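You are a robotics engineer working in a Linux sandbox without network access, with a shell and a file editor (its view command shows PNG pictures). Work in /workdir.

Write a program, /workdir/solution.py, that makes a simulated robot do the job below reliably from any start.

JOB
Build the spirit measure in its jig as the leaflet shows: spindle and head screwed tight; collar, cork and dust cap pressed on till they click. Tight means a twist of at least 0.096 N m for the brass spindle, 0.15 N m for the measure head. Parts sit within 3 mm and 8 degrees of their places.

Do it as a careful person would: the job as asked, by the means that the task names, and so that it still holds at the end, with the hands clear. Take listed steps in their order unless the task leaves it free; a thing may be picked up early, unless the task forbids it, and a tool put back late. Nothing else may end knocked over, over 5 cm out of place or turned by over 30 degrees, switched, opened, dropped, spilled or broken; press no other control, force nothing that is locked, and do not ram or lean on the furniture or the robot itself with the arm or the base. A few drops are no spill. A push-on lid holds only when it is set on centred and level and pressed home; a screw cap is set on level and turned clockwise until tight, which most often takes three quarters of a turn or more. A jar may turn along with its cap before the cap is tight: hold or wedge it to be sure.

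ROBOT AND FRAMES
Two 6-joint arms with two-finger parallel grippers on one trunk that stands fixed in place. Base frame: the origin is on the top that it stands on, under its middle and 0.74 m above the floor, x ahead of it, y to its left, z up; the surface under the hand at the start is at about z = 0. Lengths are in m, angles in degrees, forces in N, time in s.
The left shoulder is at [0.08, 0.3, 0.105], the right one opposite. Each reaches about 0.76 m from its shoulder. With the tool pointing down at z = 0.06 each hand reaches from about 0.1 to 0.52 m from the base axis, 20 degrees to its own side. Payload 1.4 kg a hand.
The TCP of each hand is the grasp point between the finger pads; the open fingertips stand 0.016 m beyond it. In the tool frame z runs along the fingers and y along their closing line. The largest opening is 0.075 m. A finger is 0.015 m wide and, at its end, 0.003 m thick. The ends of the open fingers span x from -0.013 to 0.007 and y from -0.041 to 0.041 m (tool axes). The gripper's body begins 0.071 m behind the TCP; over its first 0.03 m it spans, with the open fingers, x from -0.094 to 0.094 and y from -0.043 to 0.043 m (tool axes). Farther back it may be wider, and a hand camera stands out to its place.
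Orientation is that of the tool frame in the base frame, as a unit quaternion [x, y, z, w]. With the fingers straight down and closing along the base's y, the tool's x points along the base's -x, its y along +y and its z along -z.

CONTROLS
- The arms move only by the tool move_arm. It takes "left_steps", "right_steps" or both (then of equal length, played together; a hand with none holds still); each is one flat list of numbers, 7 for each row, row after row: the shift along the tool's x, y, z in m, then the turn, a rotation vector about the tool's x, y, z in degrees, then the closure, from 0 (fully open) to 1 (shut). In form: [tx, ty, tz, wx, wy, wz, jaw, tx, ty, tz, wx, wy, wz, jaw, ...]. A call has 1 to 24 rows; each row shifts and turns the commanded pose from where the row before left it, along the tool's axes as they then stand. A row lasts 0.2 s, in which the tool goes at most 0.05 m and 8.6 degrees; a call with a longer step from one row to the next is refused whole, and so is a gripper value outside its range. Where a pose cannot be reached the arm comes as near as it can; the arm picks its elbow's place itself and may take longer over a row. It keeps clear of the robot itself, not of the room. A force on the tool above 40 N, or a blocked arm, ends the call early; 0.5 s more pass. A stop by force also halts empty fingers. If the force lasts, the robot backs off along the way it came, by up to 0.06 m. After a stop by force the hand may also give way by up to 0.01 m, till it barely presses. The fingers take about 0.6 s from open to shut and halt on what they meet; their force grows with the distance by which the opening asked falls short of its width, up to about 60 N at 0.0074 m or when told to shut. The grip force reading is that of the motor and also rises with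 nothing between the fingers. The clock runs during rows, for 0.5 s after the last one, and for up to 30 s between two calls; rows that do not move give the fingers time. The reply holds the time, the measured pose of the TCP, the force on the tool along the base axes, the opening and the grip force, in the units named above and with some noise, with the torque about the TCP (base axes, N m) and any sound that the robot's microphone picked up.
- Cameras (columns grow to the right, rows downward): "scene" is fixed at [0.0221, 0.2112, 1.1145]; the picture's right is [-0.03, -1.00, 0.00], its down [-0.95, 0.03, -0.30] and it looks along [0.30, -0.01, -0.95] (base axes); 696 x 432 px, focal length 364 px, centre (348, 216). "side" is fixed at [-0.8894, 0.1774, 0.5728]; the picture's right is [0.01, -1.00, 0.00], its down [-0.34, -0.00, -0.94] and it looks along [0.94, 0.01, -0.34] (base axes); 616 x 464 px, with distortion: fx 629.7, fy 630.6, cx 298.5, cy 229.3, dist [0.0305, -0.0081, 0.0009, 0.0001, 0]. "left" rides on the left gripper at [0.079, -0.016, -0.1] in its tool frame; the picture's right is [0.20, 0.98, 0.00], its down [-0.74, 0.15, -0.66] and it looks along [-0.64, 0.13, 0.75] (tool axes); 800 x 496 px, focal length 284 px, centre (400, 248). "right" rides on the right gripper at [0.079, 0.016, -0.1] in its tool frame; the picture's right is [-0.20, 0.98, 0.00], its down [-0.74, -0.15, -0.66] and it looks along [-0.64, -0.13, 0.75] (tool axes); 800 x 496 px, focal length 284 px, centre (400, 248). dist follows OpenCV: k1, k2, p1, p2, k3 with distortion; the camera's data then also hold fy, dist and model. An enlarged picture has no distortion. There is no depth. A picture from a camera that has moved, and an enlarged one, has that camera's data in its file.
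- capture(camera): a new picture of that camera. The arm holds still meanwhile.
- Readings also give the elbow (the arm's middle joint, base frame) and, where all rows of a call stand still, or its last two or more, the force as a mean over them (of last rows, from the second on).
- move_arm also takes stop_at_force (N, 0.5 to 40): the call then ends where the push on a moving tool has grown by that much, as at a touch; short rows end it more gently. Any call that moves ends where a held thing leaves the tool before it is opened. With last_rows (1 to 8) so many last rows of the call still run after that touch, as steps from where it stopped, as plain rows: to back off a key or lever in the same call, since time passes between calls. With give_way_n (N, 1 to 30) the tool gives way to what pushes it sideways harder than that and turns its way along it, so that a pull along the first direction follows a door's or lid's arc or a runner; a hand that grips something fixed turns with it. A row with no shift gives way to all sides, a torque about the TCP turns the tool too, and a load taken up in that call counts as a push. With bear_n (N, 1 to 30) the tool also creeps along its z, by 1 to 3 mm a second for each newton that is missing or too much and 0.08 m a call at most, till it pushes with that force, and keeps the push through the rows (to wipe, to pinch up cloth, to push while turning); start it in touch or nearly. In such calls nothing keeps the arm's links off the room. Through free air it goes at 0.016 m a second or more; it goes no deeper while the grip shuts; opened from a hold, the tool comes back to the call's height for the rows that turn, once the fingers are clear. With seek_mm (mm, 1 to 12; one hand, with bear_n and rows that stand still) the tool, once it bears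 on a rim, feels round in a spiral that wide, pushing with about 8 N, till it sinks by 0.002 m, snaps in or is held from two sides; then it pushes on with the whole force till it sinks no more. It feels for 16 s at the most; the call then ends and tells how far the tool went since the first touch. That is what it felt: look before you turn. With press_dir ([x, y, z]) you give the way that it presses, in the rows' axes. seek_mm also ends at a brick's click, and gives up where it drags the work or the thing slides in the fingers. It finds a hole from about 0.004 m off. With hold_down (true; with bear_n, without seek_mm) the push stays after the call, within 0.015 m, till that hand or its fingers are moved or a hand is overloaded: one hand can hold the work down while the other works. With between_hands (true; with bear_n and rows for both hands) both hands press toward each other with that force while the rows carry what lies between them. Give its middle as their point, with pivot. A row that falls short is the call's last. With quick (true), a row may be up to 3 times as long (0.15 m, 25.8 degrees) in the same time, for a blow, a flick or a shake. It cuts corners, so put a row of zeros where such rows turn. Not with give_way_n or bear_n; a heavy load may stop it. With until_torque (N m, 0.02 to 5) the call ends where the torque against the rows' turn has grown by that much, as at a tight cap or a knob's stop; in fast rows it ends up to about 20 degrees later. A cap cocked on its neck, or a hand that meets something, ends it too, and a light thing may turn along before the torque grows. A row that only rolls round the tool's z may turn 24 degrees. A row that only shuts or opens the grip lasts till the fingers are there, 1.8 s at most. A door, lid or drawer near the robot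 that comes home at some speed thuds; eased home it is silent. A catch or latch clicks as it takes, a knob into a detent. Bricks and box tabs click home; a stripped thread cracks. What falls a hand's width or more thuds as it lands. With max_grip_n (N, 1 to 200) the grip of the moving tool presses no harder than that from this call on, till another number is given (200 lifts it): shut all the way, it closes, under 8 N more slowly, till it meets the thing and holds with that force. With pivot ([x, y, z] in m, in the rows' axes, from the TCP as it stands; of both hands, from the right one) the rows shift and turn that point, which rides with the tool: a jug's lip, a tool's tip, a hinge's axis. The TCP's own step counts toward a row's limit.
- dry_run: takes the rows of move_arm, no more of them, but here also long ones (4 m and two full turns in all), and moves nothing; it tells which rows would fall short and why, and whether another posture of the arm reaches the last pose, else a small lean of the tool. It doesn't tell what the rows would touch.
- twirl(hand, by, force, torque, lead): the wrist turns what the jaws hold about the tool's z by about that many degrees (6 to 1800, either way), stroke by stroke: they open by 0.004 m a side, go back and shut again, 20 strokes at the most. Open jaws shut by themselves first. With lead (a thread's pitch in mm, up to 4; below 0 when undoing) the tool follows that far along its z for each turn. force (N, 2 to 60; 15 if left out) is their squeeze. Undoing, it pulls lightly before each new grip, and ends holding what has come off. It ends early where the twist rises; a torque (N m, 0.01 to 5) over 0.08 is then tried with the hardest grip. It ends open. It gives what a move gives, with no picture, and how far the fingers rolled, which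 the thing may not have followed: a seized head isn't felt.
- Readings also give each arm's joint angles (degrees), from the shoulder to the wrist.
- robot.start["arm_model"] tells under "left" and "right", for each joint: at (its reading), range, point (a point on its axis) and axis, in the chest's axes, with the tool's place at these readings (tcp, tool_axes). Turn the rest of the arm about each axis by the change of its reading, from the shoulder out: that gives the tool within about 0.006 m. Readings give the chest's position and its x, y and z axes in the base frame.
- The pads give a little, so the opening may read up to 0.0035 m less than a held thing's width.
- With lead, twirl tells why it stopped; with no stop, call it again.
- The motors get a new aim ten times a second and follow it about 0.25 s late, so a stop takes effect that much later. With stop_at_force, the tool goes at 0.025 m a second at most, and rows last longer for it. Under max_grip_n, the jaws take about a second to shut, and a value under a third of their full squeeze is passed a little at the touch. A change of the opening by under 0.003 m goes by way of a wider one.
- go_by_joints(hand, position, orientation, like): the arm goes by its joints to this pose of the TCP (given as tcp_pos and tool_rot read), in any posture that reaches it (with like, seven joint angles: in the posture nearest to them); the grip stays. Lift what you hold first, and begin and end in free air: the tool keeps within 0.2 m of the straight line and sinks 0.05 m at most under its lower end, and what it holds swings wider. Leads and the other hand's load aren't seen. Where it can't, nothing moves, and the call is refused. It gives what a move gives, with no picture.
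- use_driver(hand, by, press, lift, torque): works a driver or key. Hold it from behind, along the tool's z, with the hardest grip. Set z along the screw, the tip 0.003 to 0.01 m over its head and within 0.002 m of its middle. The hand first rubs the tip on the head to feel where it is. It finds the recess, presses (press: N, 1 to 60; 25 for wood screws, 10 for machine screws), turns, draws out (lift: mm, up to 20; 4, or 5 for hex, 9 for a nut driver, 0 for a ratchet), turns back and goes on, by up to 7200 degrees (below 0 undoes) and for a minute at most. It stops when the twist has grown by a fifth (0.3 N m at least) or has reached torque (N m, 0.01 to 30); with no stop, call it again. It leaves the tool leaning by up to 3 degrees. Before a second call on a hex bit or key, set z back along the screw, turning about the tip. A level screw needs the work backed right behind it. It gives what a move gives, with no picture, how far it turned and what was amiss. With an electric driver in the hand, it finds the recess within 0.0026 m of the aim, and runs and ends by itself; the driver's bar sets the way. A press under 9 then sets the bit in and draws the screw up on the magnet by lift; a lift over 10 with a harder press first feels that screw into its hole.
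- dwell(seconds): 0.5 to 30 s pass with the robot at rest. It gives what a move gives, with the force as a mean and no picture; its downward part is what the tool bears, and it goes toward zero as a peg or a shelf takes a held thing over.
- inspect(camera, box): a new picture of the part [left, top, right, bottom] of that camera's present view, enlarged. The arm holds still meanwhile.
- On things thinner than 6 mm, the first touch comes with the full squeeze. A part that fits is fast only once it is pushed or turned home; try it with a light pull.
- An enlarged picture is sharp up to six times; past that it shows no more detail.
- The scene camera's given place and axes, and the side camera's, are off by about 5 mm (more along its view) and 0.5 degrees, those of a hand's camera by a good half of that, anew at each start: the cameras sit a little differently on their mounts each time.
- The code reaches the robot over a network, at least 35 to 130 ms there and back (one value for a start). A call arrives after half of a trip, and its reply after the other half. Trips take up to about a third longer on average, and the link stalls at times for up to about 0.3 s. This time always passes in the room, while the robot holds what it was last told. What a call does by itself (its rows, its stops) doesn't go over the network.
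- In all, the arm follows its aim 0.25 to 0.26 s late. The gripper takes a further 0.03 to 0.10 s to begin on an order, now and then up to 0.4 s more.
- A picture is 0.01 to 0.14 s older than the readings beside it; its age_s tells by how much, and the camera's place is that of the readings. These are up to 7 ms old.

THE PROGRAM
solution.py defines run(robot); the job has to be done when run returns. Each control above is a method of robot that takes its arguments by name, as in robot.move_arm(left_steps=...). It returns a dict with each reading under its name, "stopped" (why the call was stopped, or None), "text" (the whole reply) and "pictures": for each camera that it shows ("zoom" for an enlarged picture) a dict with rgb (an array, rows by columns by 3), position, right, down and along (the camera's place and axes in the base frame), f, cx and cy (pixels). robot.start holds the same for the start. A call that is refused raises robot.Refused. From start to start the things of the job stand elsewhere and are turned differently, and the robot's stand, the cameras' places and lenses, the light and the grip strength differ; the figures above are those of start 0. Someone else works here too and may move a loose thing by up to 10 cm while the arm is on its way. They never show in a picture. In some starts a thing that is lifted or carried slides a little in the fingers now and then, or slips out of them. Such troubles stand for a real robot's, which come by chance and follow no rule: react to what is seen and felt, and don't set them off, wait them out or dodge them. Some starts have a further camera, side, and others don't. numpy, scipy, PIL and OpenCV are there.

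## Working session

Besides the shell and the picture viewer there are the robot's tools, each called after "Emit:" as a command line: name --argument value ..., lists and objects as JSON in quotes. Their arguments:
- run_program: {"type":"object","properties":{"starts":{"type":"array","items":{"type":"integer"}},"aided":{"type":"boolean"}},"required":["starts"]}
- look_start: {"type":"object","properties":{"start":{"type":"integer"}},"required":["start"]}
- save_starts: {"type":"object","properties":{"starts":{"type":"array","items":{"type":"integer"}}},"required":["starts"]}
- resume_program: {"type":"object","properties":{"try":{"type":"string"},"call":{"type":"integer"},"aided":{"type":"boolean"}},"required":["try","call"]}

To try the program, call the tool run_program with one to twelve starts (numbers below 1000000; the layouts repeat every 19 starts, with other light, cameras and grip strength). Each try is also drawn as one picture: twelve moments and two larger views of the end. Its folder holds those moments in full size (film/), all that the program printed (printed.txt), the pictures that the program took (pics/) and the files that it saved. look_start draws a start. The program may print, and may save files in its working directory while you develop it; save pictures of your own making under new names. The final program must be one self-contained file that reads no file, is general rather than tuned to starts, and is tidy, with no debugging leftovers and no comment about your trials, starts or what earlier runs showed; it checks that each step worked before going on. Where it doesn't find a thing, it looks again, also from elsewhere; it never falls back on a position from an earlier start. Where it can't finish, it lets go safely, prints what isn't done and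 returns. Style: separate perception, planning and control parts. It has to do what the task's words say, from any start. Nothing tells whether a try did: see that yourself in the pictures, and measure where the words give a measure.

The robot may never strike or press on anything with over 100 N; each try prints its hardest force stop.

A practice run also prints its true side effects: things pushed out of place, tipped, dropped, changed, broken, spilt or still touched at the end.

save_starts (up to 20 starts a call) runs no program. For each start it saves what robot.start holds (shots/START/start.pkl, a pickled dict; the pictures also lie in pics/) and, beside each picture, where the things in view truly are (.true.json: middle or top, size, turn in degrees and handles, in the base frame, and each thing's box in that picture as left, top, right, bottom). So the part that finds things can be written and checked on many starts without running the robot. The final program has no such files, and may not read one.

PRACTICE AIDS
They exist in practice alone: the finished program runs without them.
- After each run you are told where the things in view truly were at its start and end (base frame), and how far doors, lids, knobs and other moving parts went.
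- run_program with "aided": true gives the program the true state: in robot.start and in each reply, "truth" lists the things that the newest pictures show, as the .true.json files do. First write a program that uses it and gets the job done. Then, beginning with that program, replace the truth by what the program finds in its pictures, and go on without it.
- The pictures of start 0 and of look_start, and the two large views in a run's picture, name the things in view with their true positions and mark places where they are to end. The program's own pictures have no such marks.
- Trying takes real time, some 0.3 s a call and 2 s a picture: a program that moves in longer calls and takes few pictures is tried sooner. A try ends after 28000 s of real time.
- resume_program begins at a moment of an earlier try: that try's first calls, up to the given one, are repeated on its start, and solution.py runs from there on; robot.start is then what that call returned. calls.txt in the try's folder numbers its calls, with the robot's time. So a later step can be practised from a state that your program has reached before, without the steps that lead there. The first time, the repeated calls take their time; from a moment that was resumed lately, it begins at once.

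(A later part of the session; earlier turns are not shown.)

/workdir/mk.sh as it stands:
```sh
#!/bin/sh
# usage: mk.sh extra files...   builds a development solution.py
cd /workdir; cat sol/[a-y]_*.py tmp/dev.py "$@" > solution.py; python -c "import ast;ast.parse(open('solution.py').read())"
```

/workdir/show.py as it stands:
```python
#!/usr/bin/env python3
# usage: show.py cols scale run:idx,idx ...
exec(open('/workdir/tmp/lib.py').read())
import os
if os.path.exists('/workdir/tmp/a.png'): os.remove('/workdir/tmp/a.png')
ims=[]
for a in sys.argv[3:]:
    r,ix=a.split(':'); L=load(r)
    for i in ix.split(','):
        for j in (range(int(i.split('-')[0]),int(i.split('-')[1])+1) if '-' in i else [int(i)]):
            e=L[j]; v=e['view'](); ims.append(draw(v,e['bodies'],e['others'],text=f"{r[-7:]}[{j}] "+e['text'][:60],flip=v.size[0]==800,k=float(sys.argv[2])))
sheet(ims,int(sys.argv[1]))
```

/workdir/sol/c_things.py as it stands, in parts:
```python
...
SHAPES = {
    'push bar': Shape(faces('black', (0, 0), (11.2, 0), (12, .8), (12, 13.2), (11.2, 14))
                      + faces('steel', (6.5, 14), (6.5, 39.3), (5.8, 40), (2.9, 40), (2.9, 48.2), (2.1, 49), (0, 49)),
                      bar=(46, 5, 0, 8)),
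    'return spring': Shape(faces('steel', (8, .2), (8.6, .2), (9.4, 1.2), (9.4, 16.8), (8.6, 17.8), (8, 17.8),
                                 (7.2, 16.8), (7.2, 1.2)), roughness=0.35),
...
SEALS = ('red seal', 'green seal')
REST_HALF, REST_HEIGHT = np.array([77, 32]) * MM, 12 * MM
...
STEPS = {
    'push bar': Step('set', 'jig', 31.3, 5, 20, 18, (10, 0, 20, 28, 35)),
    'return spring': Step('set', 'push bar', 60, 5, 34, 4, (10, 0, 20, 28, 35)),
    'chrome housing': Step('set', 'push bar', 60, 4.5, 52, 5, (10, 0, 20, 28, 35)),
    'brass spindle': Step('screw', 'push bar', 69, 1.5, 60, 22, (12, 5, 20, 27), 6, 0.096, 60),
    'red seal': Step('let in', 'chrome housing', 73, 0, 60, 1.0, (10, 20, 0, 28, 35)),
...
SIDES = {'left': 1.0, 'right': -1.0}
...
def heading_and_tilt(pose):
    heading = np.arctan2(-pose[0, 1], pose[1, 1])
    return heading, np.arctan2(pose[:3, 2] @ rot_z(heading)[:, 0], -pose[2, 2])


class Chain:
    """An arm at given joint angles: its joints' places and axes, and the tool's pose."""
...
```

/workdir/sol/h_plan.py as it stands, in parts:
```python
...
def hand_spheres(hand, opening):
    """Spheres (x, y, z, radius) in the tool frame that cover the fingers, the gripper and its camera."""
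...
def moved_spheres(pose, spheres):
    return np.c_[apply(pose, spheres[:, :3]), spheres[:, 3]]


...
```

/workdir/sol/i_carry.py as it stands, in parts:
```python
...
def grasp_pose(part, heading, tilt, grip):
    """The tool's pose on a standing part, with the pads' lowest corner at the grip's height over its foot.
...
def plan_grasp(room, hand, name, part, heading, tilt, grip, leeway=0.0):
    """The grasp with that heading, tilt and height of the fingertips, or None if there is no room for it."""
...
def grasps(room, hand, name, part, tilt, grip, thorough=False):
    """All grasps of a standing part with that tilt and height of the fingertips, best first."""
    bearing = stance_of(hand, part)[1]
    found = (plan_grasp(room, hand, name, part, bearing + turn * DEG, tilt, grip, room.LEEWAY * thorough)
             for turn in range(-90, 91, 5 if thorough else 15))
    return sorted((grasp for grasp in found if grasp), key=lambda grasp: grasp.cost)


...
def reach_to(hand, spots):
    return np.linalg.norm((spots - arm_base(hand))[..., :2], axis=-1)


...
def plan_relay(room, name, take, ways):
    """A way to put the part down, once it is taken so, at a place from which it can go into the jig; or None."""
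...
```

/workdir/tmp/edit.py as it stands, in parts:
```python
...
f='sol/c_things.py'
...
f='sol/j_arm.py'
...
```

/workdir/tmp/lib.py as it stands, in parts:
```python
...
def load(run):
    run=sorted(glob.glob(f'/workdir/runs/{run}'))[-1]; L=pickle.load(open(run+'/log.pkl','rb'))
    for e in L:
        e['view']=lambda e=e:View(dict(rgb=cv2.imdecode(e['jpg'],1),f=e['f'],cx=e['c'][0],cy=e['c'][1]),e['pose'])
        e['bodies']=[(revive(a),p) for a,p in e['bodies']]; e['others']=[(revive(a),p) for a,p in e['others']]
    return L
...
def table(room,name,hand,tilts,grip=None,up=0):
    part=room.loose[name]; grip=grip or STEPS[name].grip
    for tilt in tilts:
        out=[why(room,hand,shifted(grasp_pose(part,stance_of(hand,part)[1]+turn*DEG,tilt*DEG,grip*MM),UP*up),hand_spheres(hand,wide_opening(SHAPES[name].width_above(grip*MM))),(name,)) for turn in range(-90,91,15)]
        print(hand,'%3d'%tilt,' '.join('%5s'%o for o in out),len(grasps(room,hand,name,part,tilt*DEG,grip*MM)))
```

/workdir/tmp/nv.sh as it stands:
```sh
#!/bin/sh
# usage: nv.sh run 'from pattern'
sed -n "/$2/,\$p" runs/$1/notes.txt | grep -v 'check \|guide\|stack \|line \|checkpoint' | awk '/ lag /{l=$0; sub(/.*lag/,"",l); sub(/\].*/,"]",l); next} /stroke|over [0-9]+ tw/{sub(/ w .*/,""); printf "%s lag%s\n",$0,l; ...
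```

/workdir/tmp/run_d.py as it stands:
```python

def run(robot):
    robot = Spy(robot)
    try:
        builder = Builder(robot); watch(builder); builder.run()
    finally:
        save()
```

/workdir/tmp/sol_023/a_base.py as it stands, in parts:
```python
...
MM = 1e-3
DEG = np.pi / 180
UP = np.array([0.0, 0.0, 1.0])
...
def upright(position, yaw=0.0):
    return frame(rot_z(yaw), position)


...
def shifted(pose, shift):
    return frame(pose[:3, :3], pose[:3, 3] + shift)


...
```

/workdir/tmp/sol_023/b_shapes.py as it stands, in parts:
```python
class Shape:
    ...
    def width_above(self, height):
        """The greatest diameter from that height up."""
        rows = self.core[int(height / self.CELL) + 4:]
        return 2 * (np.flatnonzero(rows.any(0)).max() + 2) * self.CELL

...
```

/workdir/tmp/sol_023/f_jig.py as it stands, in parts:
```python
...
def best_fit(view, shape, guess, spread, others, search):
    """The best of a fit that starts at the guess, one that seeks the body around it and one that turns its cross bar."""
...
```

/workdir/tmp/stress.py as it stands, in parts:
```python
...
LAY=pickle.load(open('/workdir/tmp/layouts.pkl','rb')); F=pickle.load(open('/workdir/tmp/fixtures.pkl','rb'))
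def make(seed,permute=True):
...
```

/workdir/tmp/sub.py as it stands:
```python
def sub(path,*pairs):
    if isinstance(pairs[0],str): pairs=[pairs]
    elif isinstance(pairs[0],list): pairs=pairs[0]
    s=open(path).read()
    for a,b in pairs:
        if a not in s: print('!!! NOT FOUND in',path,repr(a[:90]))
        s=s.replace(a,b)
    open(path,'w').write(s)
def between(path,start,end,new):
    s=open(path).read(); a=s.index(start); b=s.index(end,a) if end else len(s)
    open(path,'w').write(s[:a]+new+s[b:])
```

```bash
cd /workdir && cat sol/b_shapes.py | sed -n 1,127p; tmp/nv.sh 024_start53 '===== measure' | cut -c1-140 | head -48
```

```text
class Shape:
    """A solid of revolution about z with an optional cross bar along x.

    The profile lists (radius, height, material of the face that follows) in mm, from the middle
    of the foot outward, up and back in. The bar is (half length, half width, bottom, top) in mm.
    creases numbers those corners of the profile that show as lines within one material, and
    roughness tells by how many mm the outline in a picture may lie outside or inside the profile's.
    """
    CELL = 0.1 * MM

    def __init__(self, profile, bar=None, creases=(), roughness=0.1):
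        self.corners = np.array([p[:2] for p in profile], float) * MM
        self.materials = [p[2] for p in profile]
        self.creases, self.roughness = creases, roughness * MM
        self.bar = None if bar is None else np.array(bar, float) * MM
        self.radius, self.height = self.corners.max(0)
        self.extent = self.radius if bar is None else self.bar[0]
        if bar is not None:
            x, y, bottom, top = self.bar
            self._bar_body = Prism([(x, y, bottom), (-x, y, bottom), (-x, -y, bottom), (x, -y, bottom)],
                                   UP * (top - bottom))
        along = unit(np.roll(self.corners, -1, 0) - self.corners)
        self.normals = np.stack([along[:, 1], -along[:, 0]], 1)
        cells = np.round(self.corners / self.CELL).astype(np.int32) + [0, 4]
        solid = np.zeros((cells[:, 1].max() + 5, cells[:, 0].max() + 5), np.uint8)
        cv2.fillPoly(solid, [cells], 1)
        self.core = cv2.erode(solid, np.ones((5, 5), np.uint8)) > 0

    def width_above(self, height):
        """The greatest diameter from that height up."""
        rows = self.core[int(height / self.CELL) + 4:]
        return 2 * (np.flatnonzero(rows.any(0)).max() + 2) * self.CELL

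    def skin(self, count=60):
        """Points spread evenly just under the surface, and the material at each."""
        steps = np.roll(self.corners, -1, 0) - self.corners
        areas = np.r_[0, np.cumsum(np.linalg.norm(steps, axis=1) * (2 * self.corners + steps)[:, 0] + 1e-12)]
        share, face = np.modf(np.interp((np.arange(count) + 0.5) / count * areas[-1], areas, np.arange(len(areas))))
        face, phi = face.astype(int), np.arange(count) * 2.4
        r, z = (self.corners[face] + steps[face] * share[:, None] - self.normals[face] * 0.9 * MM).T
        points, materials = np.stack([r * np.cos(phi), r * np.sin(phi), z], 1), np.array(self.materials)[face]
        if self.bar is not None:
            along = np.outer(np.linspace(-0.95, 0.95, count // 2), [self.extent, 0, 0]) + UP * self.bar[2:].mean()
            points, materials = np.vstack([points, along]), np.r_[materials, materials[:1].repeat(len(along))]
        return points, materials

    def contains(self, points):
        rows = np.clip(points[..., 2] / self.CELL + 4.5, 0, self.core.shape[0] - 1).astype(int)
        radii = np.hypot(points[..., 0], points[..., 1]) / self.CELL + 0.5
        inside = self.core[rows, np.minimum(radii, self.core.shape[1] - 1).astype(int)]
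        if self.bar is not None:
            half_length, half_width, bottom, top = self.bar + np.array([-1, -1, 1, -1]) * 0.2 * MM
            inside |= ((abs(points[..., 0]) < half_length) & (abs(points[..., 1]) < half_width)
                       & (points[..., 2] > bottom) & (points[..., 2] < top))
        return inside

    def outline(self, eye, spacing=1.0 * MM):
        """Points of the contours seen from the eye, with their tangents and outward directions."""
        pieces = self._rims(eye, spacing) + self._limbs(eye, spacing)
        if self.bar is not None:
            pieces += self._bar_body.edges(eye, 1.5 * spacing)
        return [np.vstack(column) for column in zip(*pieces)]

    def _rims(self, eye, spacing):
        pieces = []
        for i, (r, z) in enumerate(self.corners):
            before, after = self.normals[i - 1], self.normals[i]
            if r < 1 * MM:
                continue
            phi = np.linspace(0, 2 * np.pi, int(2 * np.pi * r / spacing), endpoint=False)
            out = np.stack([np.cos(phi), np.sin(phi), 0 * phi], 1)
            points = out * r + UP * z
            facing = [((out * n[0] + UP * n[1]) * unit(eye - points)).sum(1) for n in (before, after)]
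            convex = before[0] * after[1] - before[1] * after[0] > 0.01
            keep = convex & (facing[0] * facing[1] < 0)
            if self.materials[i - 1] != self.materials[i] or i in self.creases:
                keep |= (facing[0] > 0.1) & (facing[1] > 0.1)
            mean = before + after
            pieces.append((points[keep], np.cross(UP, out)[keep], (out * mean[0] + UP * mean[1])[keep]))
        return pieces

    def _limbs(self, eye, spacing):
        pieces = []
        for a, b, (nr, nz) in zip(self.corners, np.roll(self.corners, -1, 0), self.normals):
            count = int(np.linalg.norm(b - a) / spacing)
            if nr < 0.8 or count < 2:
                continue
            cosine = (a[0] - nz * (eye[2] - a[1]) / nr) / max(np.hypot(eye[0], eye[1]), 1e-6)
            if abs(cosine) >= 1:
                continue
            for side in (-1, 1):
                phi = np.arctan2(eye[1], eye[0]) + side * np.arccos(cosine)
                out = np.array([np.cos(phi), np.sin(phi), 0])
                pieces.append(segment(out * a[0] + UP * a[1], out * b[0] + UP * b[1], out, count))
        return pieces


def segment(a, b, outward, count):
    """Evenly spread outline points between a and b."""
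    t = (np.arange(count)[:, None] + 0.5) / count
    return a + (b - a) * t, np.tile(unit(b - a), (count, 1)), np.tile(outward, (count, 1))


class Prism:
    """A convex polygon swept along a vector."""

    def __init__(self, polygon, sweep):
        polygon = np.array(polygon, float)
        count, middle = len(polygon), polygon.mean(0) + sweep / 2
        following = np.roll(polygon, -1, 0)
        sides = unit(np.cross(following - polygon, sweep))
        sides *= np.sign(((polygon - middle) * sides).sum(1))[:, None]
        ends = np.tile(unit(sweep), (count, 1))
        self.starts = np.vstack([polygon, polygon + sweep, polygon])
        self.ends = np.vstack([following, following + sweep, polygon + sweep])
        self.normals = np.stack([np.vstack([sides, sides, sides]), np.vstack([-ends, ends, np.roll(sides, 1, 0)])])

    def edges(self, eye, spacing, creases=False):
        """The edges of its silhouette, and with creases also those between two faces in view."""
        facing = (self.normals * unit(eye - self.starts)).sum(2)
        keep = (facing.prod(0) < 0) | (creases & (facing.min(0) > 0.15))
        pieces = []
        for a, b, outward in zip(self.starts[keep], self.ends[keep], self.normals.sum(0)[keep]):
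            pieces.append(segment(a + 0.12 * (b - a), b - 0.12 * (b - a), outward,
                                  max(1, int(np.linalg.norm(b - a) / spacing))))
        return pieces
  118 ===== measure head
  118 grasp right 72.00 10.94 relay
[23]   144 seen:  
[24]   144 locate measure head 0.86 [6.8  0.78 0.05] z -0.22
[25]   144 locate measure head 0.91 [-0.12  0.   -0.06] z -0.28
  149 reach [ 27.93  -1.07 -36.6 ]
[26]   151 locate measure head 0.01 [-0.03  0.11 -0.02] z -0.30
  151 FAILURE the measure head is no longer there
  151    true measure head [0.0, 0.062] yaw -75.00 tilt 0 [0.78, -0.159]
  155 SHORT [-0.07 -0.47 -3.65  2.44 -0.06 -0.02]
[27]   155 seen: bar 0.22/577!! 
[28]   169 seen: bar 0.67/0, spring 0.73/0, housing 0.39/0, spindle 0.61/0, red 0.60/0, tube 0.69/0, green 0.59/0, head 0.56/-2, collar 0.85
  169 grasp right 72.00 10.94 relay
[29]   196 seen: spring 0.23/671!! 
[30]   196 locate measure head 0.79 [8.02 0.43 1.13] z 0.86
[31]   196 locate measure head 0.78 [-0.53 -0.04  0.1 ] z 0.96
  196 grasp right 72.00 10.86 relay
[32]   218 seen:  
[33]   218 locate measure head 0.87 [-3.06  2.57 -1.83] z -0.87
[34]   218 locate measure head 0.88 [ 0.31  0.04 -0.1 ] z -0.98
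  218 grasp right 70.00 11.10 relay
[35]   240 seen: head 0.47/6 
[36]   240 locate measure head 0.70 [-3.26 -2.06 -0.66] z -1.64
[37]   240 locate measure head 0.80 [-1.25 -0.12  0.09] z -1.55
  245 reach [ 24.66  -0.28 -35.43]
  247 SHORT [-0.02  1.62 -2.77  1.71  0.05  0.03]
[38]   247 locate measure head 0.68 [1.06 1.3  1.02] z -0.53
  247 reach [ 0.87  0.54 -5.19]
  249 reach [ 0.44  0.21 -5.92]
  250 reach [-0.25  0.06 -6.53]
  251 reach [ 1.1   0.51 -1.67]
  252 reach [-1.53 -0.53 -4.16]
  254 reach [ 0.05  1.16 -3.04]
  255 reach [ 0.04 -0.12 -1.43]
  257 shut measure head 8.30 39.20
[39]   259 held measure head 0.67 [62.42 -0.21 33.35] [ 1.86 -0.21 -0.3 ] [-53.88   0.33]
  274 lower 3.56 0.38
  275 lower 0.38 -0.07
  278 grasp left 24.00 -38.65 
[40]   292 seen: spring 0.21/98!!, spindle 0.41/2, red 0.42/1, head 0.51/1, cork 0.50/1 
[41]   292 locate measure head 0.74 [-0.29  0.22  0.43] z -0.16
[42]   292 locate measure head 0.66 [-0.29  0.2   0.41] z 0.24
  292 reach [  2.53   2.07 -75.82]
[43]   298 locate measure head 0.60 [-0.33  0.5   0.64] z 0.88
  298 reach [0.87 0.98 2.77]
  300 reach [0.49 0.13 0.97]
  302 shut measure head 42.80 16.40
[44]   305 held measure head 0.64 [ 4.01  0.   20.05] [-0.3   0.    0.31] [-22.04  -0.03]
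```

```bash
cd /workdir && ./show.py 3 0.6 024_start53:24,26,38 024_start15:26,27,28 && cat > tmp/t1.py <<'E'
exec(open('/workdir/tmp/lib.py').read())
np.set_printoptions(precision=2)
for run,a,b in (('024_start53',140,156),('024_start15',150,172)):
  D=pickle.load(open(f'runs/{run}/data.pkl','rb')); t=0
  for d in D:
    if d[0]=='call' and a<d[1]<b:
        _,t,hand,cmd,j,F,T,o=d
        print(round(t),(j/DEG),'cmd-j',((cmd-j)/DEG), 'F',F,Chain(hand,j).tool[:3,3]*1000)
  print()
E
python tmp/t1.py
```

```text
143 [10.15 70.99 25.1  15.01 -2.29  1.17] cmd-j [-0.03  0.35 -0.78 -0.58  0.31  0.09] F [9.4, 2.1, 1.3] [ 775.08 -164.35   97.18]
149 [ 9.99 59.5  48.52  2.61 -2.01  1.2 ] cmd-j [-0.1   0.68 -2.09  0.88 -0.01  0.05] F [-10.6, -1.8, -1.6] [ 756.38 -170.47   94.51]
151 [ 9.98 76.   23.68 11.07 -2.01  1.2 ] cmd-j [-0.06 -0.65  0.69 -0.68  0.02  0.06] F [8.5, 1.4, -0.4] [ 784.43 -165.58   60.54]
153 [10.   76.55 23.51 11.28 -2.01  1.15] cmd-j [ 0.01 -0.39 -1.11  0.37  0.11  0.06] F [9.9, 2.5, -1.1] [ 783.83 -165.59   54.37]
155 [10.06 73.45 26.58 10.   -1.97  1.2 ] cmd-j [-0.06 -0.9  -3.78  2.37 -0.   -0.03] F [4.1, 1.0, -3.6] [ 782.86 -164.98   72.95]

153 [10.25 59.37 48.46  3.08 -2.28  1.32] cmd-j [-0.09  0.09 -0.76  0.33  0.26  0.05] F [-0.1, 1.1, -0.8] [ 754.72 -166.6    94.76]
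158 [ 9.59 59.29 48.62  2.92 -2.33  1.31] cmd-j [ 0.11 -0.09 -0.45  0.3   0.07 -0.04] F [5.1, 1.0, 0.4] [ 756.16 -174.46   95.08]
160 [ 9.68 72.47 28.89  8.81 -2.28  1.31] cmd-j [ 0.06  0.2   0.79 -0.5   0.06 -0.03] F [6.8, 0.4, 2.1] [ 782.25 -168.99   71.05]
162 [10.41 73.98 28.99  8.19 -1.59  1.72] cmd-j [-0.05 -0.71 -0.49  0.65 -0.11 -0.26] F [12.0, 0.5, -0.7] [ 780.93 -161.53   53.59]
164 [10.41 73.58 27.29 10.2  -0.41  1.74] cmd-j [-0.02 -0.15  0.53 -0.41 -0.18 -0.1 ] F [3.5, 0.7, 0.7] [ 781.04 -165.02   64.96]
165 [10.38 74.24 26.74 10.53 -0.5   1.71] cmd-j [ 0.02 -0.51  0.37 -0.21 -0.06 -0.02] F [4.7, 1.6, 0.9] [ 780.9  -165.06   59.83]
166 [10.4  74.2  26.81 10.62 -0.79  1.73] cmd-j [-0.01 -0.32 -0.24  0.31  0.11 -0.08] F [4.3, 0.1, 0.0] [ 780.41 -164.12   59.48]
169 [10.41 74.83 25.93 11.23 -0.82  1.7 ] cmd-j [-0.02 -0.95  0.64 -0.29  0.14 -0.05] F [3.4, 1.1, -0.8] [ 780.3  -163.99   56.51]
171 [10.41 60.27 48.29  3.72 -0.78  1.69] cmd-j [-0.02 -0.35 -1.81  1.29 -0.04 -0.05] F [-8.3, -1.7, -3.7] [ 753.98 -168.83   83.03]
```

View /workdir/tmp/a.png

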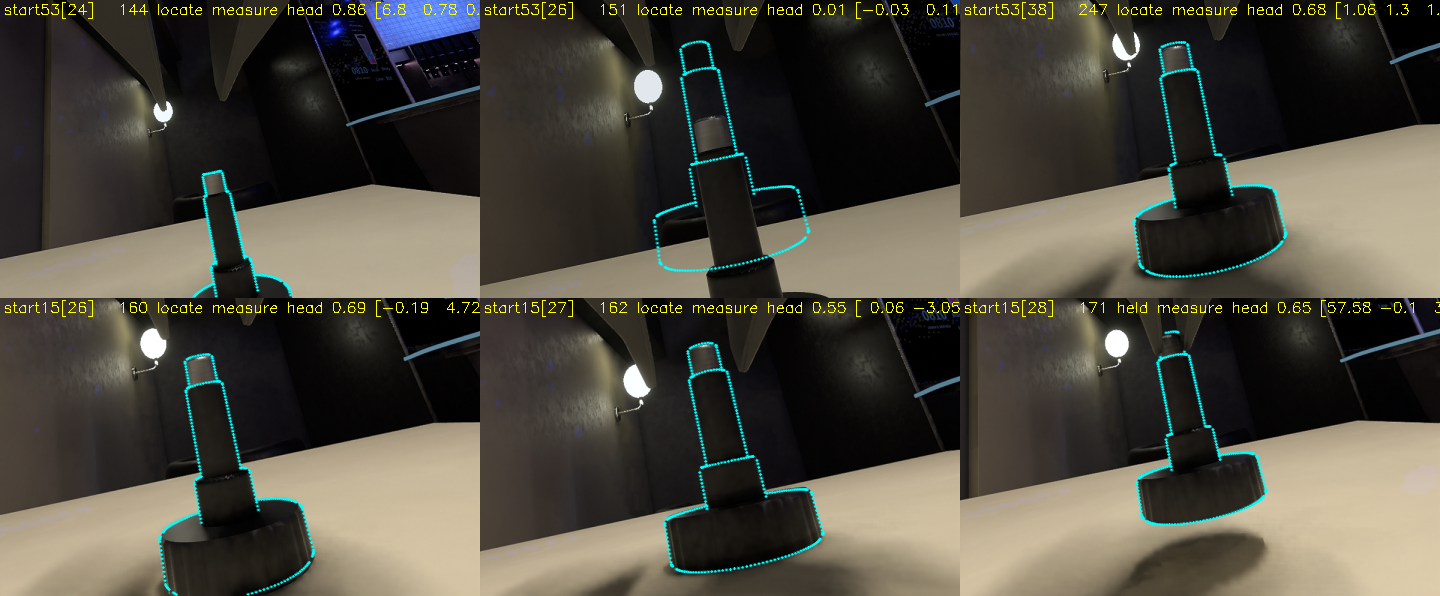

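```bash
cd /workdir && cat > tmp/t1.py <<'E'
exec(open('/workdir/tmp/lib.py').read())
np.set_printoptions(precision=2)
L=load('024_start53')
for k in (24,25,26,30,33,36,38):
    e=L[k]; v=e['view'](); s,p=e['bodies'][0]
    best=max((best_fit(v,s,shifted(p,UP*dz*MM),np.array([6*MM,6*MM,6*MM,.5*DEG,.5*DEG,.5*DEG]),e['others'],6*MM) for dz in (0,-10,-20,-25)),key=lambda f:f.support)
    print(k,e['pose'][:3,3]*1000,e['others'][0][1][:3,3]*1000,heading_and_tilt(e['others'][0][1])[1]/DEG,'fit %.2f'%best.support,best.position*1000)
E
python tmp/t1.py; grep -n -B3 -A8 '^[0-9]* 15[01]\.' runs/024_start53/calls.txt | head -30; ls runs/024_start53/pics | sed -n 1,5p
```

```text
24 [ 645.02 -167.99   62.25] [ 766.23 -160.78  105.39] 71.66343332828457 fit 0.83 [ 787.77 -159.85   -0.22]
25 [ 645.08 -167.98   62.24] [ 766.32 -160.76  105.3 ] 71.62690979249557 fit 0.91 [ 787.62 -159.85   -0.28]
26 [ 653.72 -168.01   24.01] [ 774.78 -161.5    67.68] 71.90223201790029 fit 0.63 [ 776.07 -160.94  -26.57]
30 [ 646.04 -167.48   49.85] [ 767.82 -159.96   91.3 ] 70.861755735218 fit 0.77 [ 788.79 -160.19    0.9 ]
33 [ 643.95 -170.82   54.12] [ 765.39 -164.98   96.82] 71.43023079283603 fit 0.88 [ 785.43 -157.66   -0.88]
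36 [ 614.72 -174.23   56.25] [ 737.69 -166.81   94.03] 69.1253152760976 fit 0.83 [ 781.22 -159.76   -1.62]
38 [ 646.97 -168.74   30.3 ] [ 768.85 -161.7    71.53] 70.75488518027078 fit 0.68 [ 782.79 -158.4    -0.61]
86-86 146.1 s inspect
87-87 146.5 s inspect
88-88 148.9 s move_arm
89:89 151.1 s move_arm
90:90 151.2 s inspect
91:91 151.6 s capture
92-92 152.8 s move_arm
93-93 155.1 s move_arm
94-94 155.2 s capture
95-95 163.7 s move_arm
96-96 168.1 s move_arm
97-97 168.9 s go_by_joints
98-98 169.0 s capture
99-99 169.0 s inspect
000_left.json
000_left.png
000_right.json
000_right.png
000_scene.json
```

```bash
cd /workdir && cat > tmp/edit.py <<'E'
exec(open('/workdir/tmp/sub.py').read())
f='sol/i_carry.py'
between(f,'def relay_grasps(','def plan_relay(','''def grip_heights(name, part, tilt):
    """The heights at which the fingertips hold a part well while the hand's camera clears the table."""
    shape, spheres = SHAPES[name], moved_spheres(grasp_pose(part, 0, tilt, 0), hand_spheres('left', 0))
    lowest = max(STEPS[name].grip * MM, (spheres[:, 3] - spheres[:, 2])[spheres[:, 3] > 7 * MM].max() + 2 * MM)
    return [grip for grip in np.arange(lowest, shape.height - 3.6 * MM, 4 * MM)
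            if shape.width_above(grip + 3.3 * MM) > shape.width_above(grip) - 4 * MM]


def relay_grasps(room, name, part, hands, thorough):
    """Grasps of a loose part at any tilt. A thorough search tries all heights, more headings and less margin."""
    tilts = [-10, 0, 10, 20, 30, 40, 46, 52, 58, 63] + [-30, -20, 49, 51, 53, 55, 60, 66, 68, 70, 72] * thorough
    found = []
    for hand in hands:
        for tilt in np.array(tilts) * DEG:
            for grip in grip_heights(name, part, tilt)[:None if thorough else 2]:
                found += grasps(room, hand, name, part, tilt, grip, thorough)[:1]
    return sorted(found, key=lambda grasp: grasp.cost + 2 * grasp.tilt ** 2 + 20 * grasp.grip)


''')
E
python tmp/edit.py; cat > tmp/t1.py <<'E'
exec(open('/workdir/tmp/stress.py').read().split("if __name__")[0])
room=make(15,False); room.calibration.values={h:room.calibration.EXPECTED.copy() for h in SIDES}; room.loose={}
for name in STEPS:
    z=REST_HEIGHT*(name in SEALS); best=None
    for d in np.arange(.77,.55,-.003):
        part=upright([.06+d,-.3,z])
        for tilt in np.array([72,70,68,66,63,60,58,55,53,52,51,49,46])*DEG:
            for grip in grip_heights(name,part,tilt)[:2]:
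                if plan_grasp(room,'right',name,part,0,tilt,grip,room.LEEWAY): best=(d,tilt/DEG,grip*1000)
        if best: break
    print(name,np.round(best,3),max(min(reach_to(h,np.array(LAY[k][name]['centre'])) for h in SIDES) for k in range(19)).round(3))
E
python tmp/t1.py
```

```text
push bar [ 0.74 66.   44.74] 0.507
return spring [ 0.7  55.   13.95] 0.613
chrome housing [ 0.7  55.   13.95] 0.659
brass spindle [ 0.75 68.   45.57] 0.679
red seal [ 0.7 53.   1. ] 0.545
sight tube [ 0.72 60.   30.15] 0.581
green seal [ 0.7 53.   1. ] 0.609
measure head [ 0.76 72.   55.13] 0.734
copper collar [ 0.69 52.    6.66] 0.67
tapered cork [ 0.72 58.   21.27] 0.513
dust cap [ 0.7  53.    9.08] 0.625
```

```bash
cd /workdir && ./mk.sh tmp/run_d.py && time python tmp/fake2.py 15 2>&1 | tail -5; python tmp/stress.py 15 16 x; cp -r sol tmp/sol_025
```

```text
roam 0.02 5 0.2 s ['copper collar', np.float64(0.038)]
The spirit measure is built.
  597 grasp right 70.00 11.08 relay
  833 grasp right 52.00 24.34 relay 41.04847168922424 [1028.4000000000706]
done 15 11
15 15 13s ['head r63', 'cork d30', 'cap d36']
real	0m41.573s
user	0m41.525s
sys	0m0.251s
```

Emit:
run_program --starts '[76,77,78,83,85,87,88,91,93,110]' --aided true

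```text
start 76: the program ran to its end; ended at 1065 s after 650 calls; force stops 0; side effects: none; picture: runs/025_start76/film.png
truly, at the start (base frame, m): push bar middle [0.258, 0.138, 0.025], turned 127.0 degrees; return spring middle [0.662, 0.418, 0.009], turned -123.0 degrees; chrome housing middle [0.685, 0.509, 0.011], turned -85.0 degrees; red seal middle [0.6, 0.23, 0.015], turned -158.0 degrees; sight tube middle [0.458, 0.133, 0.017], turned -101.0 degrees; green seal middle [0.668, 0.258, 0.015], turned -158.0 degrees; brass spindle middle [0.488, 0.256, 0.027], turned -70.0 degrees; measure head middle [0.355, 0.004, 0.031], turned 41.0 degrees; copper collar middle [0.077, 0.127, 0.006], turned -121.0 degrees; tapered cork middle [0.519, 0.07, 0.014], turned 14.0 degrees; dust cap middle [0.202, -0.006, 0.007], turned -87.0 degrees; seal rest middle [0.634, 0.244, 0.006], turned -158.0 degrees; leaflet middle [0.684, 0.025, 0.133], turned -138.0 degrees
truly, at the end (base frame, m): push bar middle [0.399, 0.166, 0.045], turned -136.0 degrees; return spring middle [0.399, 0.166, 0.043], turned -155.0 degrees; chrome housing middle [0.399, 0.166, 0.062], turned -126.0 degrees; red seal middle [0.398, 0.166, 0.062], turned -171.0 degrees; sight tube middle [0.399, 0.166, 0.081], turned -93.0 degrees; green seal middle [0.399, 0.166, 0.101], turned -175.0 degrees; brass spindle middle [0.399, 0.166, 0.087], turned -12.0 degrees; measure head middle [0.399, 0.166, 0.136], turned 140.0 degrees; copper collar middle [0.399, 0.166, 0.124], turned -88.0 degrees; tapered cork middle [0.399, 0.166, 0.144], turned 3.0 degrees; dust cap middle [0.399, 0.166, 0.165], turned -43.0 degrees
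chrome housing: the left hand lost its part; trying again
sight tube: the sight tube is not where it was seen; trying again
The spirit measure is built.

start 77: the program ran to its end; ended at 1008 s after 607 calls; force stops 0; side effects: none; picture: runs/025_start77/film.png
truly, at the start (base frame, m): push bar middle [0.231, -0.237, 0.025], turned -164.0 degrees; return spring middle [0.312, -0.096, 0.009], turned -126.0 degrees; chrome housing middle [0.018, -0.11, 0.011], turned 126.0 degrees; red seal middle [0.174, -0.118, 0.015], turned -49.0 degrees; sight tube middle [0.435, -0.152, 0.017], turned -29.0 degrees; green seal middle [0.126, -0.062, 0.015], turned -49.0 degrees; brass spindle middle [0.259, -0.32, 0.027], turned -30.0 degrees; measure head middle [0.525, -0.161, 0.031], turned -56.0 degrees; copper collar middle [0.511, -0.337, 0.006], turned -67.0 degrees; tapered cork middle [0.26, -0.148, 0.014], turned 105.0 degrees; dust cap middle [0.295, -0.288, 0.007], turned 56.0 degrees; leaflet middle [0.6, -0.015, 0.133], turned -43.0 degrees; seal rest middle [0.15, -0.09, 0.006], turned -49.0 degrees
truly, at the end (base frame, m): push bar middle [0.365, -0.202, 0.045], turned 135.0 degrees; return spring middle [0.364, -0.202, 0.043], turned -149.0 degrees; chrome housing middle [0.364, -0.202, 0.062], turned 69.0 degrees; red seal middle [0.363, -0.201, 0.062], turned -119.0 degrees; sight tube middle [0.363, -0.202, 0.081], turned -20.0 degrees; green seal middle [0.364, -0.202, 0.101], turned -109.0 degrees; brass spindle middle [0.365, -0.202, 0.087], turned 83.0 degrees; measure head middle [0.365, -0.202, 0.136], turned 6.0 degrees; copper collar middle [0.365, -0.202, 0.124], turned -45.0 degrees; tapered cork middle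 [0.365, -0.202, 0.144], turned 86.0 degrees; dust cap middle [0.365, -0.202, 0.165], turned 111.0 degrees; seal rest middle [0.15, -0.09, 0.006], turned -49.0 degrees
dust cap: the dust cap is no longer there; trying again
The spirit measure is built.

start 78: the program ran to its end; ended at 1058 s after 661 calls; force stops 0; side effects: none; picture: runs/025_start78/film.png
truly, at the start (base frame, m): push bar middle [0.325, -0.296, 0.025], turned -93.0 degrees; return spring middle [0.412, 0.124, 0.009], turned 101.0 degrees; chrome housing middle [0.056, -0.106, 0.011], turned -4.0 degrees; red seal middle [0.196, -0.023, 0.015], turned -71.0 degrees; sight tube middle [0.633, -0.203, 0.017], turned -8.0 degrees; green seal middle [0.171, 0.046, 0.015], turned -71.0 degrees; brass spindle middle [0.45, -0.068, 0.027], turned 78.0 degrees; measure head middle [0.487, -0.28, 0.031], turned -167.0 degrees; copper collar middle [0.572, -0.341, 0.006], turned -19.0 degrees; tapered cork middle [0.297, -0.197, 0.014], turned 101.0 degrees; dust cap middle [0.594, -0.408, 0.007], turned 126.0 degrees; seal rest middle [0.184, 0.011, 0.006], turned -71.0 degrees; leaflet middle [0.668, -0.014, 0.133], turned -48.0 degrees
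truly, at the end (base frame, m): push bar middle [0.399, -0.166, 0.045], turned -45.0 degrees; return spring middle [0.398, -0.166, 0.043], turned 26.0 degrees; chrome housing middle [0.398, -0.166, 0.062], turned -94.0 degrees; red seal middle [0.398, -0.167, 0.062], turned -113.0 degrees; sight tube middle [0.399, -0.166, 0.081], turned 5.0 degrees; green seal middle [0.399, -0.166, 0.101], turned -121.0 degrees; brass spindle middle [0.399, -0.166, 0.087], turned 158.0 degrees; measure head middle [0.399, -0.166, 0.136], turned -56.0 degrees; copper collar middle [0.399, -0.166, 0.124], turned 7.0 degrees; tapered cork middle [0.399, -0.166, 0.144], turned 98.0 degrees; dust cap middle [0.399, -0.166, 0.165], turned 160.0 degrees
The spirit measure is built.

start 83: the program ran to its end; ended at 1662 s after 1024 calls; force stops 0; side effects: none; picture: runs/025_start83/film.png
truly, at the start (base frame, m): push bar middle [0.394, -0.005, 0.025], turned -74.0 degrees; return spring middle [0.251, -0.292, 0.009], turned 91.0 degrees; chrome housing middle [0.155, 0.009, 0.011], turned -24.0 degrees; red seal middle [0.255, 0.054, 0.015], turned -38.0 degrees; sight tube middle [0.464, -0.562, 0.017], turned -146.0 degrees; green seal middle [0.197, 0.099, 0.015], turned -38.0 degrees; brass spindle middle [0.256, -0.2, 0.027], turned -169.0 degrees; measure head middle [0.47, -0.287, 0.031], turned 164.0 degrees; copper collar middle [0.255, -0.377, 0.006], turned -26.0 degrees; tapered cork middle [0.471, -0.039, 0.014], turned 0.0 degrees; dust cap middle [0.63, -0.406, 0.007], turned -85.0 degrees; seal rest middle [0.226, 0.077, 0.006], turned -38.0 degrees; leaflet middle [0.553, 0.125, 0.133], turned -51.0 degrees
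truly, at the end (base frame, m): push bar middle [0.399, -0.166, 0.045], turned -46.0 degrees; return spring middle [0.399, -0.165, 0.043], turned 125.0 degrees; chrome housing middle [0.399, -0.165, 0.063], turned -77.0 degrees; red seal middle [0.4, -0.169, 0.07], turned -79.0 degrees; sight tube middle [0.464, -0.562, 0.017], turned -146.0 degrees; green seal middle [0.196, 0.1, 0.015], turned -38.0 degrees; brass spindle middle [0.399, -0.166, 0.087], turned -85.0 degrees; measure head middle [0.47, -0.287, 0.031], turned 164.0 degrees; copper collar middle [0.255, -0.377, 0.006], turned -26.0 degrees; tapered cork middle [0.471, -0.039, 0.014], turned 0.0 degrees; dust cap middle [0.63, -0.406, 0.007], turned -85.0 degrees; seal rest middle [0.225, 0.077, 0.006], turned -38.0 degrees
red seal: the right hand lost its part; trying again
Stopping: the red seal could not be fitted.
Not fitted: red seal, sight tube, green seal, measure head, copper collar, tapered cork, dust cap.

start 85: the program ran to its end; ended at 1038 s after 610 calls; force stops 0; side effects: none; picture: runs/025_start85/film.png
truly, at the start (base frame, m): push bar middle [0.292, 0.036, 0.025], turned 155.0 degrees; return spring middle [0.1, -0.091, 0.009], turned 29.0 degrees; chrome housing middle [0.234, -0.181, 0.011], turned 32.0 degrees; red seal middle [0.189, 0.126, 0.015], turned -48.0 degrees; sight tube middle [0.479, -0.231, 0.017], turned 166.0 degrees; green seal middle [0.14, 0.181, 0.015], turned -48.0 degrees; brass spindle middle [0.363, 0.075, 0.027], turned -115.0 degrees; measure head middle [0.399, -0.2, 0.031], turned -101.0 degrees; copper collar middle [0.422, -0.046, 0.006], turned -148.0 degrees; tapered cork middle [0.244, -0.27, 0.014], turned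 56.0 degrees; dust cap middle [0.33, -0.364, 0.007], turned 57.0 degrees; seal rest middle [0.165, 0.154, 0.006], turned -48.0 degrees; leaflet middle [0.5, 0.177, 0.133], turned -44.0 degrees
truly, at the end (base frame, m): push bar middle [0.293, -0.06, 0.045], turned 135.0 degrees; return spring middle [0.293, -0.061, 0.043], turned 75.0 degrees; chrome housing middle [0.293, -0.061, 0.062], turned 45.0 degrees; red seal middle [0.293, -0.061, 0.062], turned -75.0 degrees; sight tube middle [0.292, -0.061, 0.081], turned -157.0 degrees; green seal middle [0.293, -0.06, 0.101], turned -117.0 degrees; brass spindle middle [0.293, -0.06, 0.087], turned -30.0 degrees; measure head middle [0.293, -0.06, 0.136], turned 4.0 degrees; copper collar middle [0.293, -0.06, 0.124], turned -126.0 degrees; tapered cork middle [0.293, -0.06, 0.144], turned 121.0 degrees; dust cap middle [0.293, -0.06, 0.165], turned 116.0 degrees; seal rest middle [0.163, 0.153, 0.006], turned -48.0 degrees
copper collar: the copper collar is no longer there; trying again
The spirit measure is built.

start 87: the program ran to its end; ended at 961 s after 598 calls; force stops 0; side effects: none; picture: runs/025_start87/film.png
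truly, at the start (base frame, m): push bar middle [0.567, 0.282, 0.025], turned 108.0 degrees; return spring middle [0.51, 0.235, 0.009], turned 51.0 degrees; chrome housing middle [0.585, 0.535, 0.011], turned 68.0 degrees; red seal middle [0.477, 0.345, 0.015], turned -113.0 degrees; sight tube middle [0.344, 0.028, 0.017], turned -88.0 degrees; green seal middle [0.507, 0.413, 0.015], turned -113.0 degrees; brass spindle middle [0.306, 0.079, 0.027], turned 33.0 degrees; measure head middle [0.259, 0.272, 0.031], turned -36.0 degrees; copper collar middle [0.122, 0.085, 0.006], turned 95.0 degrees; tapered cork middle [0.495, 0.107, 0.014], turned 127.0 degrees; dust cap middle [0.553, 0.129, 0.007], turned -119.0 degrees; seal rest middle [0.492, 0.379, 0.006], turned -113.0 degrees; leaflet middle [0.613, -0.026, 0.133], turned -139.0 degrees
truly, at the end (base frame, m): push bar middle [0.399, 0.166, 0.045], turned 45.0 degrees; return spring middle [0.399, 0.165, 0.043], turned 24.0 degrees; chrome housing middle [0.399, 0.166, 0.062], turned 22.0 degrees; red seal middle [0.398, 0.166, 0.062], turned -140.0 degrees; sight tube middle [0.399, 0.165, 0.081], turned -66.0 degrees; green seal middle [0.399, 0.165, 0.101], turned -149.0 degrees; brass spindle middle [0.399, 0.166, 0.087], turned 143.0 degrees; measure head middle [0.399, 0.166, 0.136], turned 8.0 degrees; copper collar middle [0.399, 0.166, 0.124], turned 134.0 degrees; tapered cork middle [0.399, 0.166, 0.144], turned 115.0 degrees; dust cap middle [0.399, 0.166, 0.165], turned -95.0 degrees; seal rest middle [0.492, 0.381, 0.006], turned -113.0 degrees
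The spirit measure is built.

start 88: the program ran to its end; ended at 1034 s after 623 calls; force stops 0; side effects: none; picture: runs/025_start88/film.png
truly, at the start (base frame, m): push bar middle [0.413, 0.034, 0.025], turned -174.0 degrees; return spring middle [0.297, -0.119, 0.009], turned -165.0 degrees; chrome housing middle [0.201, -0.086, 0.011], turned 127.0 degrees; red seal middle [0.179, 0.047, 0.015], turned -13.0 degrees; sight tube middle [0.545, -0.256, 0.017], turned -28.0 degrees; green seal middle [0.107, 0.063, 0.015], turned -13.0 degrees; brass spindle middle [0.483, -0.235, 0.027], turned -146.0 degrees; measure head middle [0.336, -0.288, 0.031], turned -135.0 degrees; copper collar middle [0.401, -0.375, 0.006], turned 162.0 degrees; tapered cork middle [0.25, -0.157, 0.014], turned -32.0 degrees; dust cap middle [0.268, -0.203, 0.007], turned -81.0 degrees; leaflet middle [0.621, 0.088, 0.133], turned -52.0 degrees; seal rest middle [0.143, 0.055, 0.006], turned -13.0 degrees
truly, at the end (base frame, m): push bar middle [0.4, -0.167, 0.045], turned 135.0 degrees; return spring middle [0.401, -0.167, 0.043], turned 180.0 degrees; chrome housing middle [0.401, -0.167, 0.062], turned 97.0 degrees; red seal middle [0.399, -0.167, 0.062], turned -53.0 degrees; sight tube middle [0.4, -0.167, 0.081], turned -11.0 degrees; green seal middle [0.4, -0.167, 0.101], turned -87.0 degrees; brass spindle middle [0.4, -0.167, 0.087], turned -59.0 degrees; measure head middle [0.4, -0.167, 0.136], turned -41.0 degrees; copper collar middle [0.4, -0.167, 0.124], turned -171.0 degrees; tapered cork middle [0.4, -0.167, 0.144], turned -62.0 degrees; dust cap middle [0.4, -0.167, 0.165], turned -84.0 degrees
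red seal: the right hand lost its part; trying again
The spirit measure is built.

start 91: the program ran to its end; ended at 1698 s after 1001 calls; force stops 0; side effects: none; picture: runs/025_start91/film.png
truly, at the start (base frame, m): push bar middle [0.443, -0.086, 0.025], turned 146.0 degrees; return spring middle [0.357, -0.087, 0.009], turned -10.0 degrees; chrome housing middle [0.03, 0.145, 0.011], turned 26.0 degrees; red seal middle [0.213, -0.031, 0.015], turned 3.0 degrees; sight tube middle [0.428, 0.115, 0.017], turned 63.0 degrees; green seal middle [0.139, -0.036, 0.015], turned 3.0 degrees; brass spindle middle [0.361, -0.138, 0.027], turned -177.0 degrees; measure head middle [0.78, -0.159, 0.031], turned -75.0 degrees; copper collar middle [0.67, -0.024, 0.006], turned 163.0 degrees; tapered cork middle [0.342, 0.095, 0.014], turned 19.0 degrees; dust cap middle [0.654, 0.107, 0.007], turned -53.0 degrees; leaflet middle [0.542, 0.308, 0.133], turned -12.0 degrees; seal rest middle [0.176, -0.033, 0.006], turned 3.0 degrees
truly, at the end (base frame, m): push bar middle [0.45, 0.015, 0.045], turned 179.0 degrees; return spring middle [0.449, 0.015, 0.043], turned 22.0 degrees; chrome housing middle [0.449, 0.015, 0.062], turned -58.0 degrees; red seal middle [0.449, 0.015, 0.062], turned 32.0 degrees; sight tube middle [0.45, 0.015, 0.081], turned 54.0 degrees; green seal middle [0.449, 0.015, 0.101], turned 38.0 degrees; brass spindle middle [0.45, 0.015, 0.087], turned -114.0 degrees; measure head middle [0.45, 0.015, 0.136], turned 29.0 degrees; copper collar middle [0.45, 0.015, 0.124], turned 160.0 degrees; tapered cork middle [0.45, 0.015, 0.144], turned 18.0 degrees; dust cap middle [0.45, 0.015, 0.165], turned -71.0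 degrees; seal rest middle [0.177, -0.034, 0.006], turned 3.0 degrees; leaflet middle [0.542, 0.308, 0.133], turned -12.0 degrees
measure head: the measure head is no longer there; trying again
measure head: the measure head is no longer there; trying again
measure head: the measure head is no longer there; trying again
measure head: the measure head is no longer there; trying again
measure head: the fingers missed the measure head; trying again
copper collar: the copper collar is no longer there; trying again
The spirit measure is built.

start 93: the program ran to its end; ended at 997 s after 621 calls; force stops 0; side effects: none; picture: runs/025_start93/film.png
truly, at the start (base frame, m): push bar middle [0.504, 0.253, 0.025], turned 5.0 degrees; return spring middle [0.537, 0.595, 0.009], turned 19.0 degrees; chrome housing middle [0.705, 0.394, 0.011], turned -172.0 degrees; red seal middle [0.54, 0.363, 0.015], turned -122.0 degrees; sight tube middle [0.161, 0.055, 0.017], turned -173.0 degrees; green seal middle [0.58, 0.426, 0.015], turned -122.0 degrees; brass spindle middle [0.425, 0.38, 0.027], turned -93.0 degrees; measure head middle [0.241, -0.026, 0.031], turned -57.0 degrees; copper collar middle [0.238, 0.231, 0.006], turned 10.0 degrees; tapered cork middle [0.415, -0.13, 0.014], turned 18.0 degrees; dust cap middle [0.382, 0.056, 0.007], turned 31.0 degrees; leaflet middle [0.632, 0.048, 0.133], turned -123.0 degrees; seal rest middle [0.56, 0.394, 0.006], turned -122.0 degrees
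truly, at the end (base frame, m): push bar middle [0.399, 0.166, 0.045], turned 45.0 degrees; return spring middle [0.399, 0.166, 0.043], turned -36.0 degrees; chrome housing middle [0.358, 0.234, 0.011], turned 27.0 degrees; red seal middle [0.54, 0.363, 0.015], turned -122.0 degrees; sight tube middle [0.161, 0.055, 0.017], turned -173.0 degrees; green seal middle [0.58, 0.426, 0.015], turned -122.0 degrees; brass spindle middle [0.425, 0.38, 0.027], turned -93.0 degrees; measure head middle [0.241, -0.026, 0.031], turned -57.0 degrees; copper collar middle [0.238, 0.231, 0.006], turned 10.0 degrees; tapered cork middle [0.415, -0.13, 0.014], turned 18.0 degrees; dust cap middle [0.382, 0.056, 0.007], turned 31.0 degrees
chrome housing: the left hand lost its part; trying again
chrome housing: the chrome housing is not where it was seen; trying again
Stopping: the chrome housing could not be fitted.
Not fitted: chrome housing, brass spindle, red seal, sight tube, green seal, measure head, copper collar, tapered cork, dust cap.

start 110: the program ran to its end; ended at 1362 s after 838 calls; force stops 0; side effects: none; picture: runs/025_start110/film.png
truly, at the start (base frame, m): push bar middle [0.443, -0.086, 0.025], turned 146.0 degrees; return spring middle [0.357, -0.087, 0.009], turned -10.0 degrees; chrome housing middle [0.03, 0.145, 0.011], turned 26.0 degrees; red seal middle [0.213, -0.031, 0.015], turned 3.0 degrees; sight tube middle [0.428, 0.115, 0.017], turned 63.0 degrees; green seal middle [0.139, -0.036, 0.015], turned 3.0 degrees; brass spindle middle [0.361, -0.138, 0.027], turned -177.0 degrees; measure head middle [0.78, -0.159, 0.031], turned -75.0 degrees; copper collar middle [0.67, -0.024, 0.006], turned 163.0 degrees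; tapered cork middle [0.342, 0.095, 0.014], turned 19.0 degrees; dust cap middle [0.654, 0.107, 0.007], turned -53.0 degrees; leaflet middle [0.542, 0.308, 0.133], turned -12.0 degrees; seal rest middle [0.176, -0.033, 0.006], turned 3.0 degrees
truly, at the end (base frame, m): push bar middle [0.45, 0.015, 0.045], turned 179.0 degrees; return spring middle [0.449, 0.015, 0.043], turned 20.0 degrees; chrome housing middle [0.449, 0.016, 0.062], turned -60.0 degrees; red seal middle [0.449, 0.015, 0.062], turned 39.0 degrees; sight tube middle [0.45, 0.015, 0.081], turned 53.0 degrees; green seal middle [0.45, 0.016, 0.101], turned 40.0 degrees; brass spindle middle [0.45, 0.015, 0.087], turned -113.0 degrees; measure head middle [0.45, 0.015, 0.136], turned 26.0 degrees; copper collar middle [0.45, 0.015, 0.124], turned 172.0 degrees; tapered cork middle [0.45, 0.015, 0.144], turned 16.0 degrees; dust cap middle [0.45, 0.015, 0.165], turned -71.0 degrees; seal rest middle [0.177, -0.033, 0.006], turned 3.0 degrees; leaflet middle [0.542, 0.308, 0.133], turned -12.0 degrees
measure head: the measure head is no longer there; trying again
measure head: the measure head is no longer there; trying again
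The spirit measure is built.
```

```bash
cd /workdir; tmp/nv.sh 025_start83 '===== red' | cut -c1-150 | head -60
```

```text
  507 ===== red seal
  507 grasp right 10.00 61.58 
[89]   513 seen: red 0.49/5, green 0.38/6, cork 0.64/7 
[90]   513 locate red seal 0.81 [-0.22 -0.29  0.7 ] z 13.31
[91]   513 locate red seal 0.85 [-0.02 -0.01  0.12] z 13.42
  517 reach [  0.84   1.56 -52.55]
[92]   519 locate red seal 0.82 [-1.26  0.43  0.2 ] z 13.62
  519 reach [-2.09  2.23  0.05]
  520 reach [ 1.18 -0.3   0.09]
  523 shut red seal 38.70 16.90
[93]   525 held red seal 0.98 [ 1.29 -0.07 17.84] [ 0.79 -0.07 -0.15] [-9.62 -0.48]
  529   call 325 move_arm stopped in row 16 (right hand): the held thing left the tool; the commanded pose []
  530 FAILURE red seal the right hand lost its part
  530    true red seal [0.059, 0.081] yaw -79.00 tilt 25 [0.4, -0.169]
[94]   531 seen: head 0.60/2, cork 0.64/3, cap 0.66/2 
[95]   539 seen: tube 0.66/0, green 0.54/6, head 0.59/3, collar 0.73/2, cork 0.69/3, cap 0.72/0 
[97]   551 seat red seal 0.32 [-1.19  1.01 71.84] [0.17 0.87]
[99]   551 seat red seal 0.39 [-0.9   1.49 72.75] [0.19 0.38]
[100]   562 seen: head 0.15/442!! 
[101]   566 seen: tube 0.46/4, collar 0.80/2 
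[102]   570 seen: collar 0.68/2 
[103]   575 seen: collar 0.70/2 
[104]   579 seen: head 0.58/2, cap 0.20/555!! 
[105]   585 seen: green 0.43/4, cork 0.62/6 
[106]   590 seen: head 0.49/3, cork 0.65/4, cap 0.79/2 
[107]   594 seen: tube 0.58/2, head 0.19/3, cap 0.63/4 
[108]   600 seen: tube 0.47/3 
[109]   612 seen: green 0.50/4 
[110]   617 seen: green 0.42/6 
[111]   621 seen:  
[112]   629 seen: head 0.24/6, collar 0.66/7, cork 0.59/5 
[113]   629 seen: head 0.24/6, collar 0.64/7, cork 0.59/0 
[114]   642 seen: tube 0.66/3, green 0.55/3, head 0.59/3, collar 0.72/3, cork 0.69/7, cap 0.72/3 
[116]   654 seat red seal 0.30 [-1.25  0.97 71.73] [0.14 0.7 ]
[118]   654 seat red seal 0.35 [-0.94  1.41 72.6 ] [0.18 0.31]
[119]   665 seen:  
[120]   669 seen: tube 0.49/4, collar 0.80/2 
[121]   674 seen: collar 0.68/2 
[122]   678 seen: collar 0.67/2 
[123]   682 seen: head 0.57/2, cap 0.21/556!! 
[124]   688 seen: green 0.45/4, cork 0.63/6 
[125]   693 seen: head 0.50/3, cork 0.65/4, cap 0.78/2 
[126]   698 seen: tube 0.58/1, head 0.27/3, cap 0.69/1 
[127]   703 seen: tube 0.47/4 
[128]   716 seen: green 0.51/4 
[129]   720 seen: green 0.40/6 
[130]   724 seen:  
[131]   733 seen: head 0.21/5, collar 0.58/6, cork 0.57/5 
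[132]   733 seen: head 0.21/5, collar 0.58/6, cork 0.59/0 
[133]   746 seen: tube 0.66/2, green 0.54/3, head 0.58/1, collar 0.73/2, cork 0.70/6, cap 0.72/1 
[135]   757 seat red seal 0.30 [-1.31  1.02 71.87] [-0.02  0.67]
[137]   757 seat red seal 0.36 [-1.02  1.27 72.37] [0.08 0.85]
[138]   768 seen:  
[139]   772 seen: tube 0.46/4, collar 0.77/2 
[140]   777 seen: collar 0.72/2 
[141]   781 seen: collar 0.69/2, cap 0.18/557!! 
[142]   785 seen: head 0.57/2, cap 0.22/555!! 
[143]   791 seen: green 0.44/4, cork 0.63/5 
[144]   796 seen: head 0.50/3, cork 0.64/4, cap 0.76/1 
[145]   800 seen: tube 0.58/1, head 0.24/2, cap 0.70/1 
```

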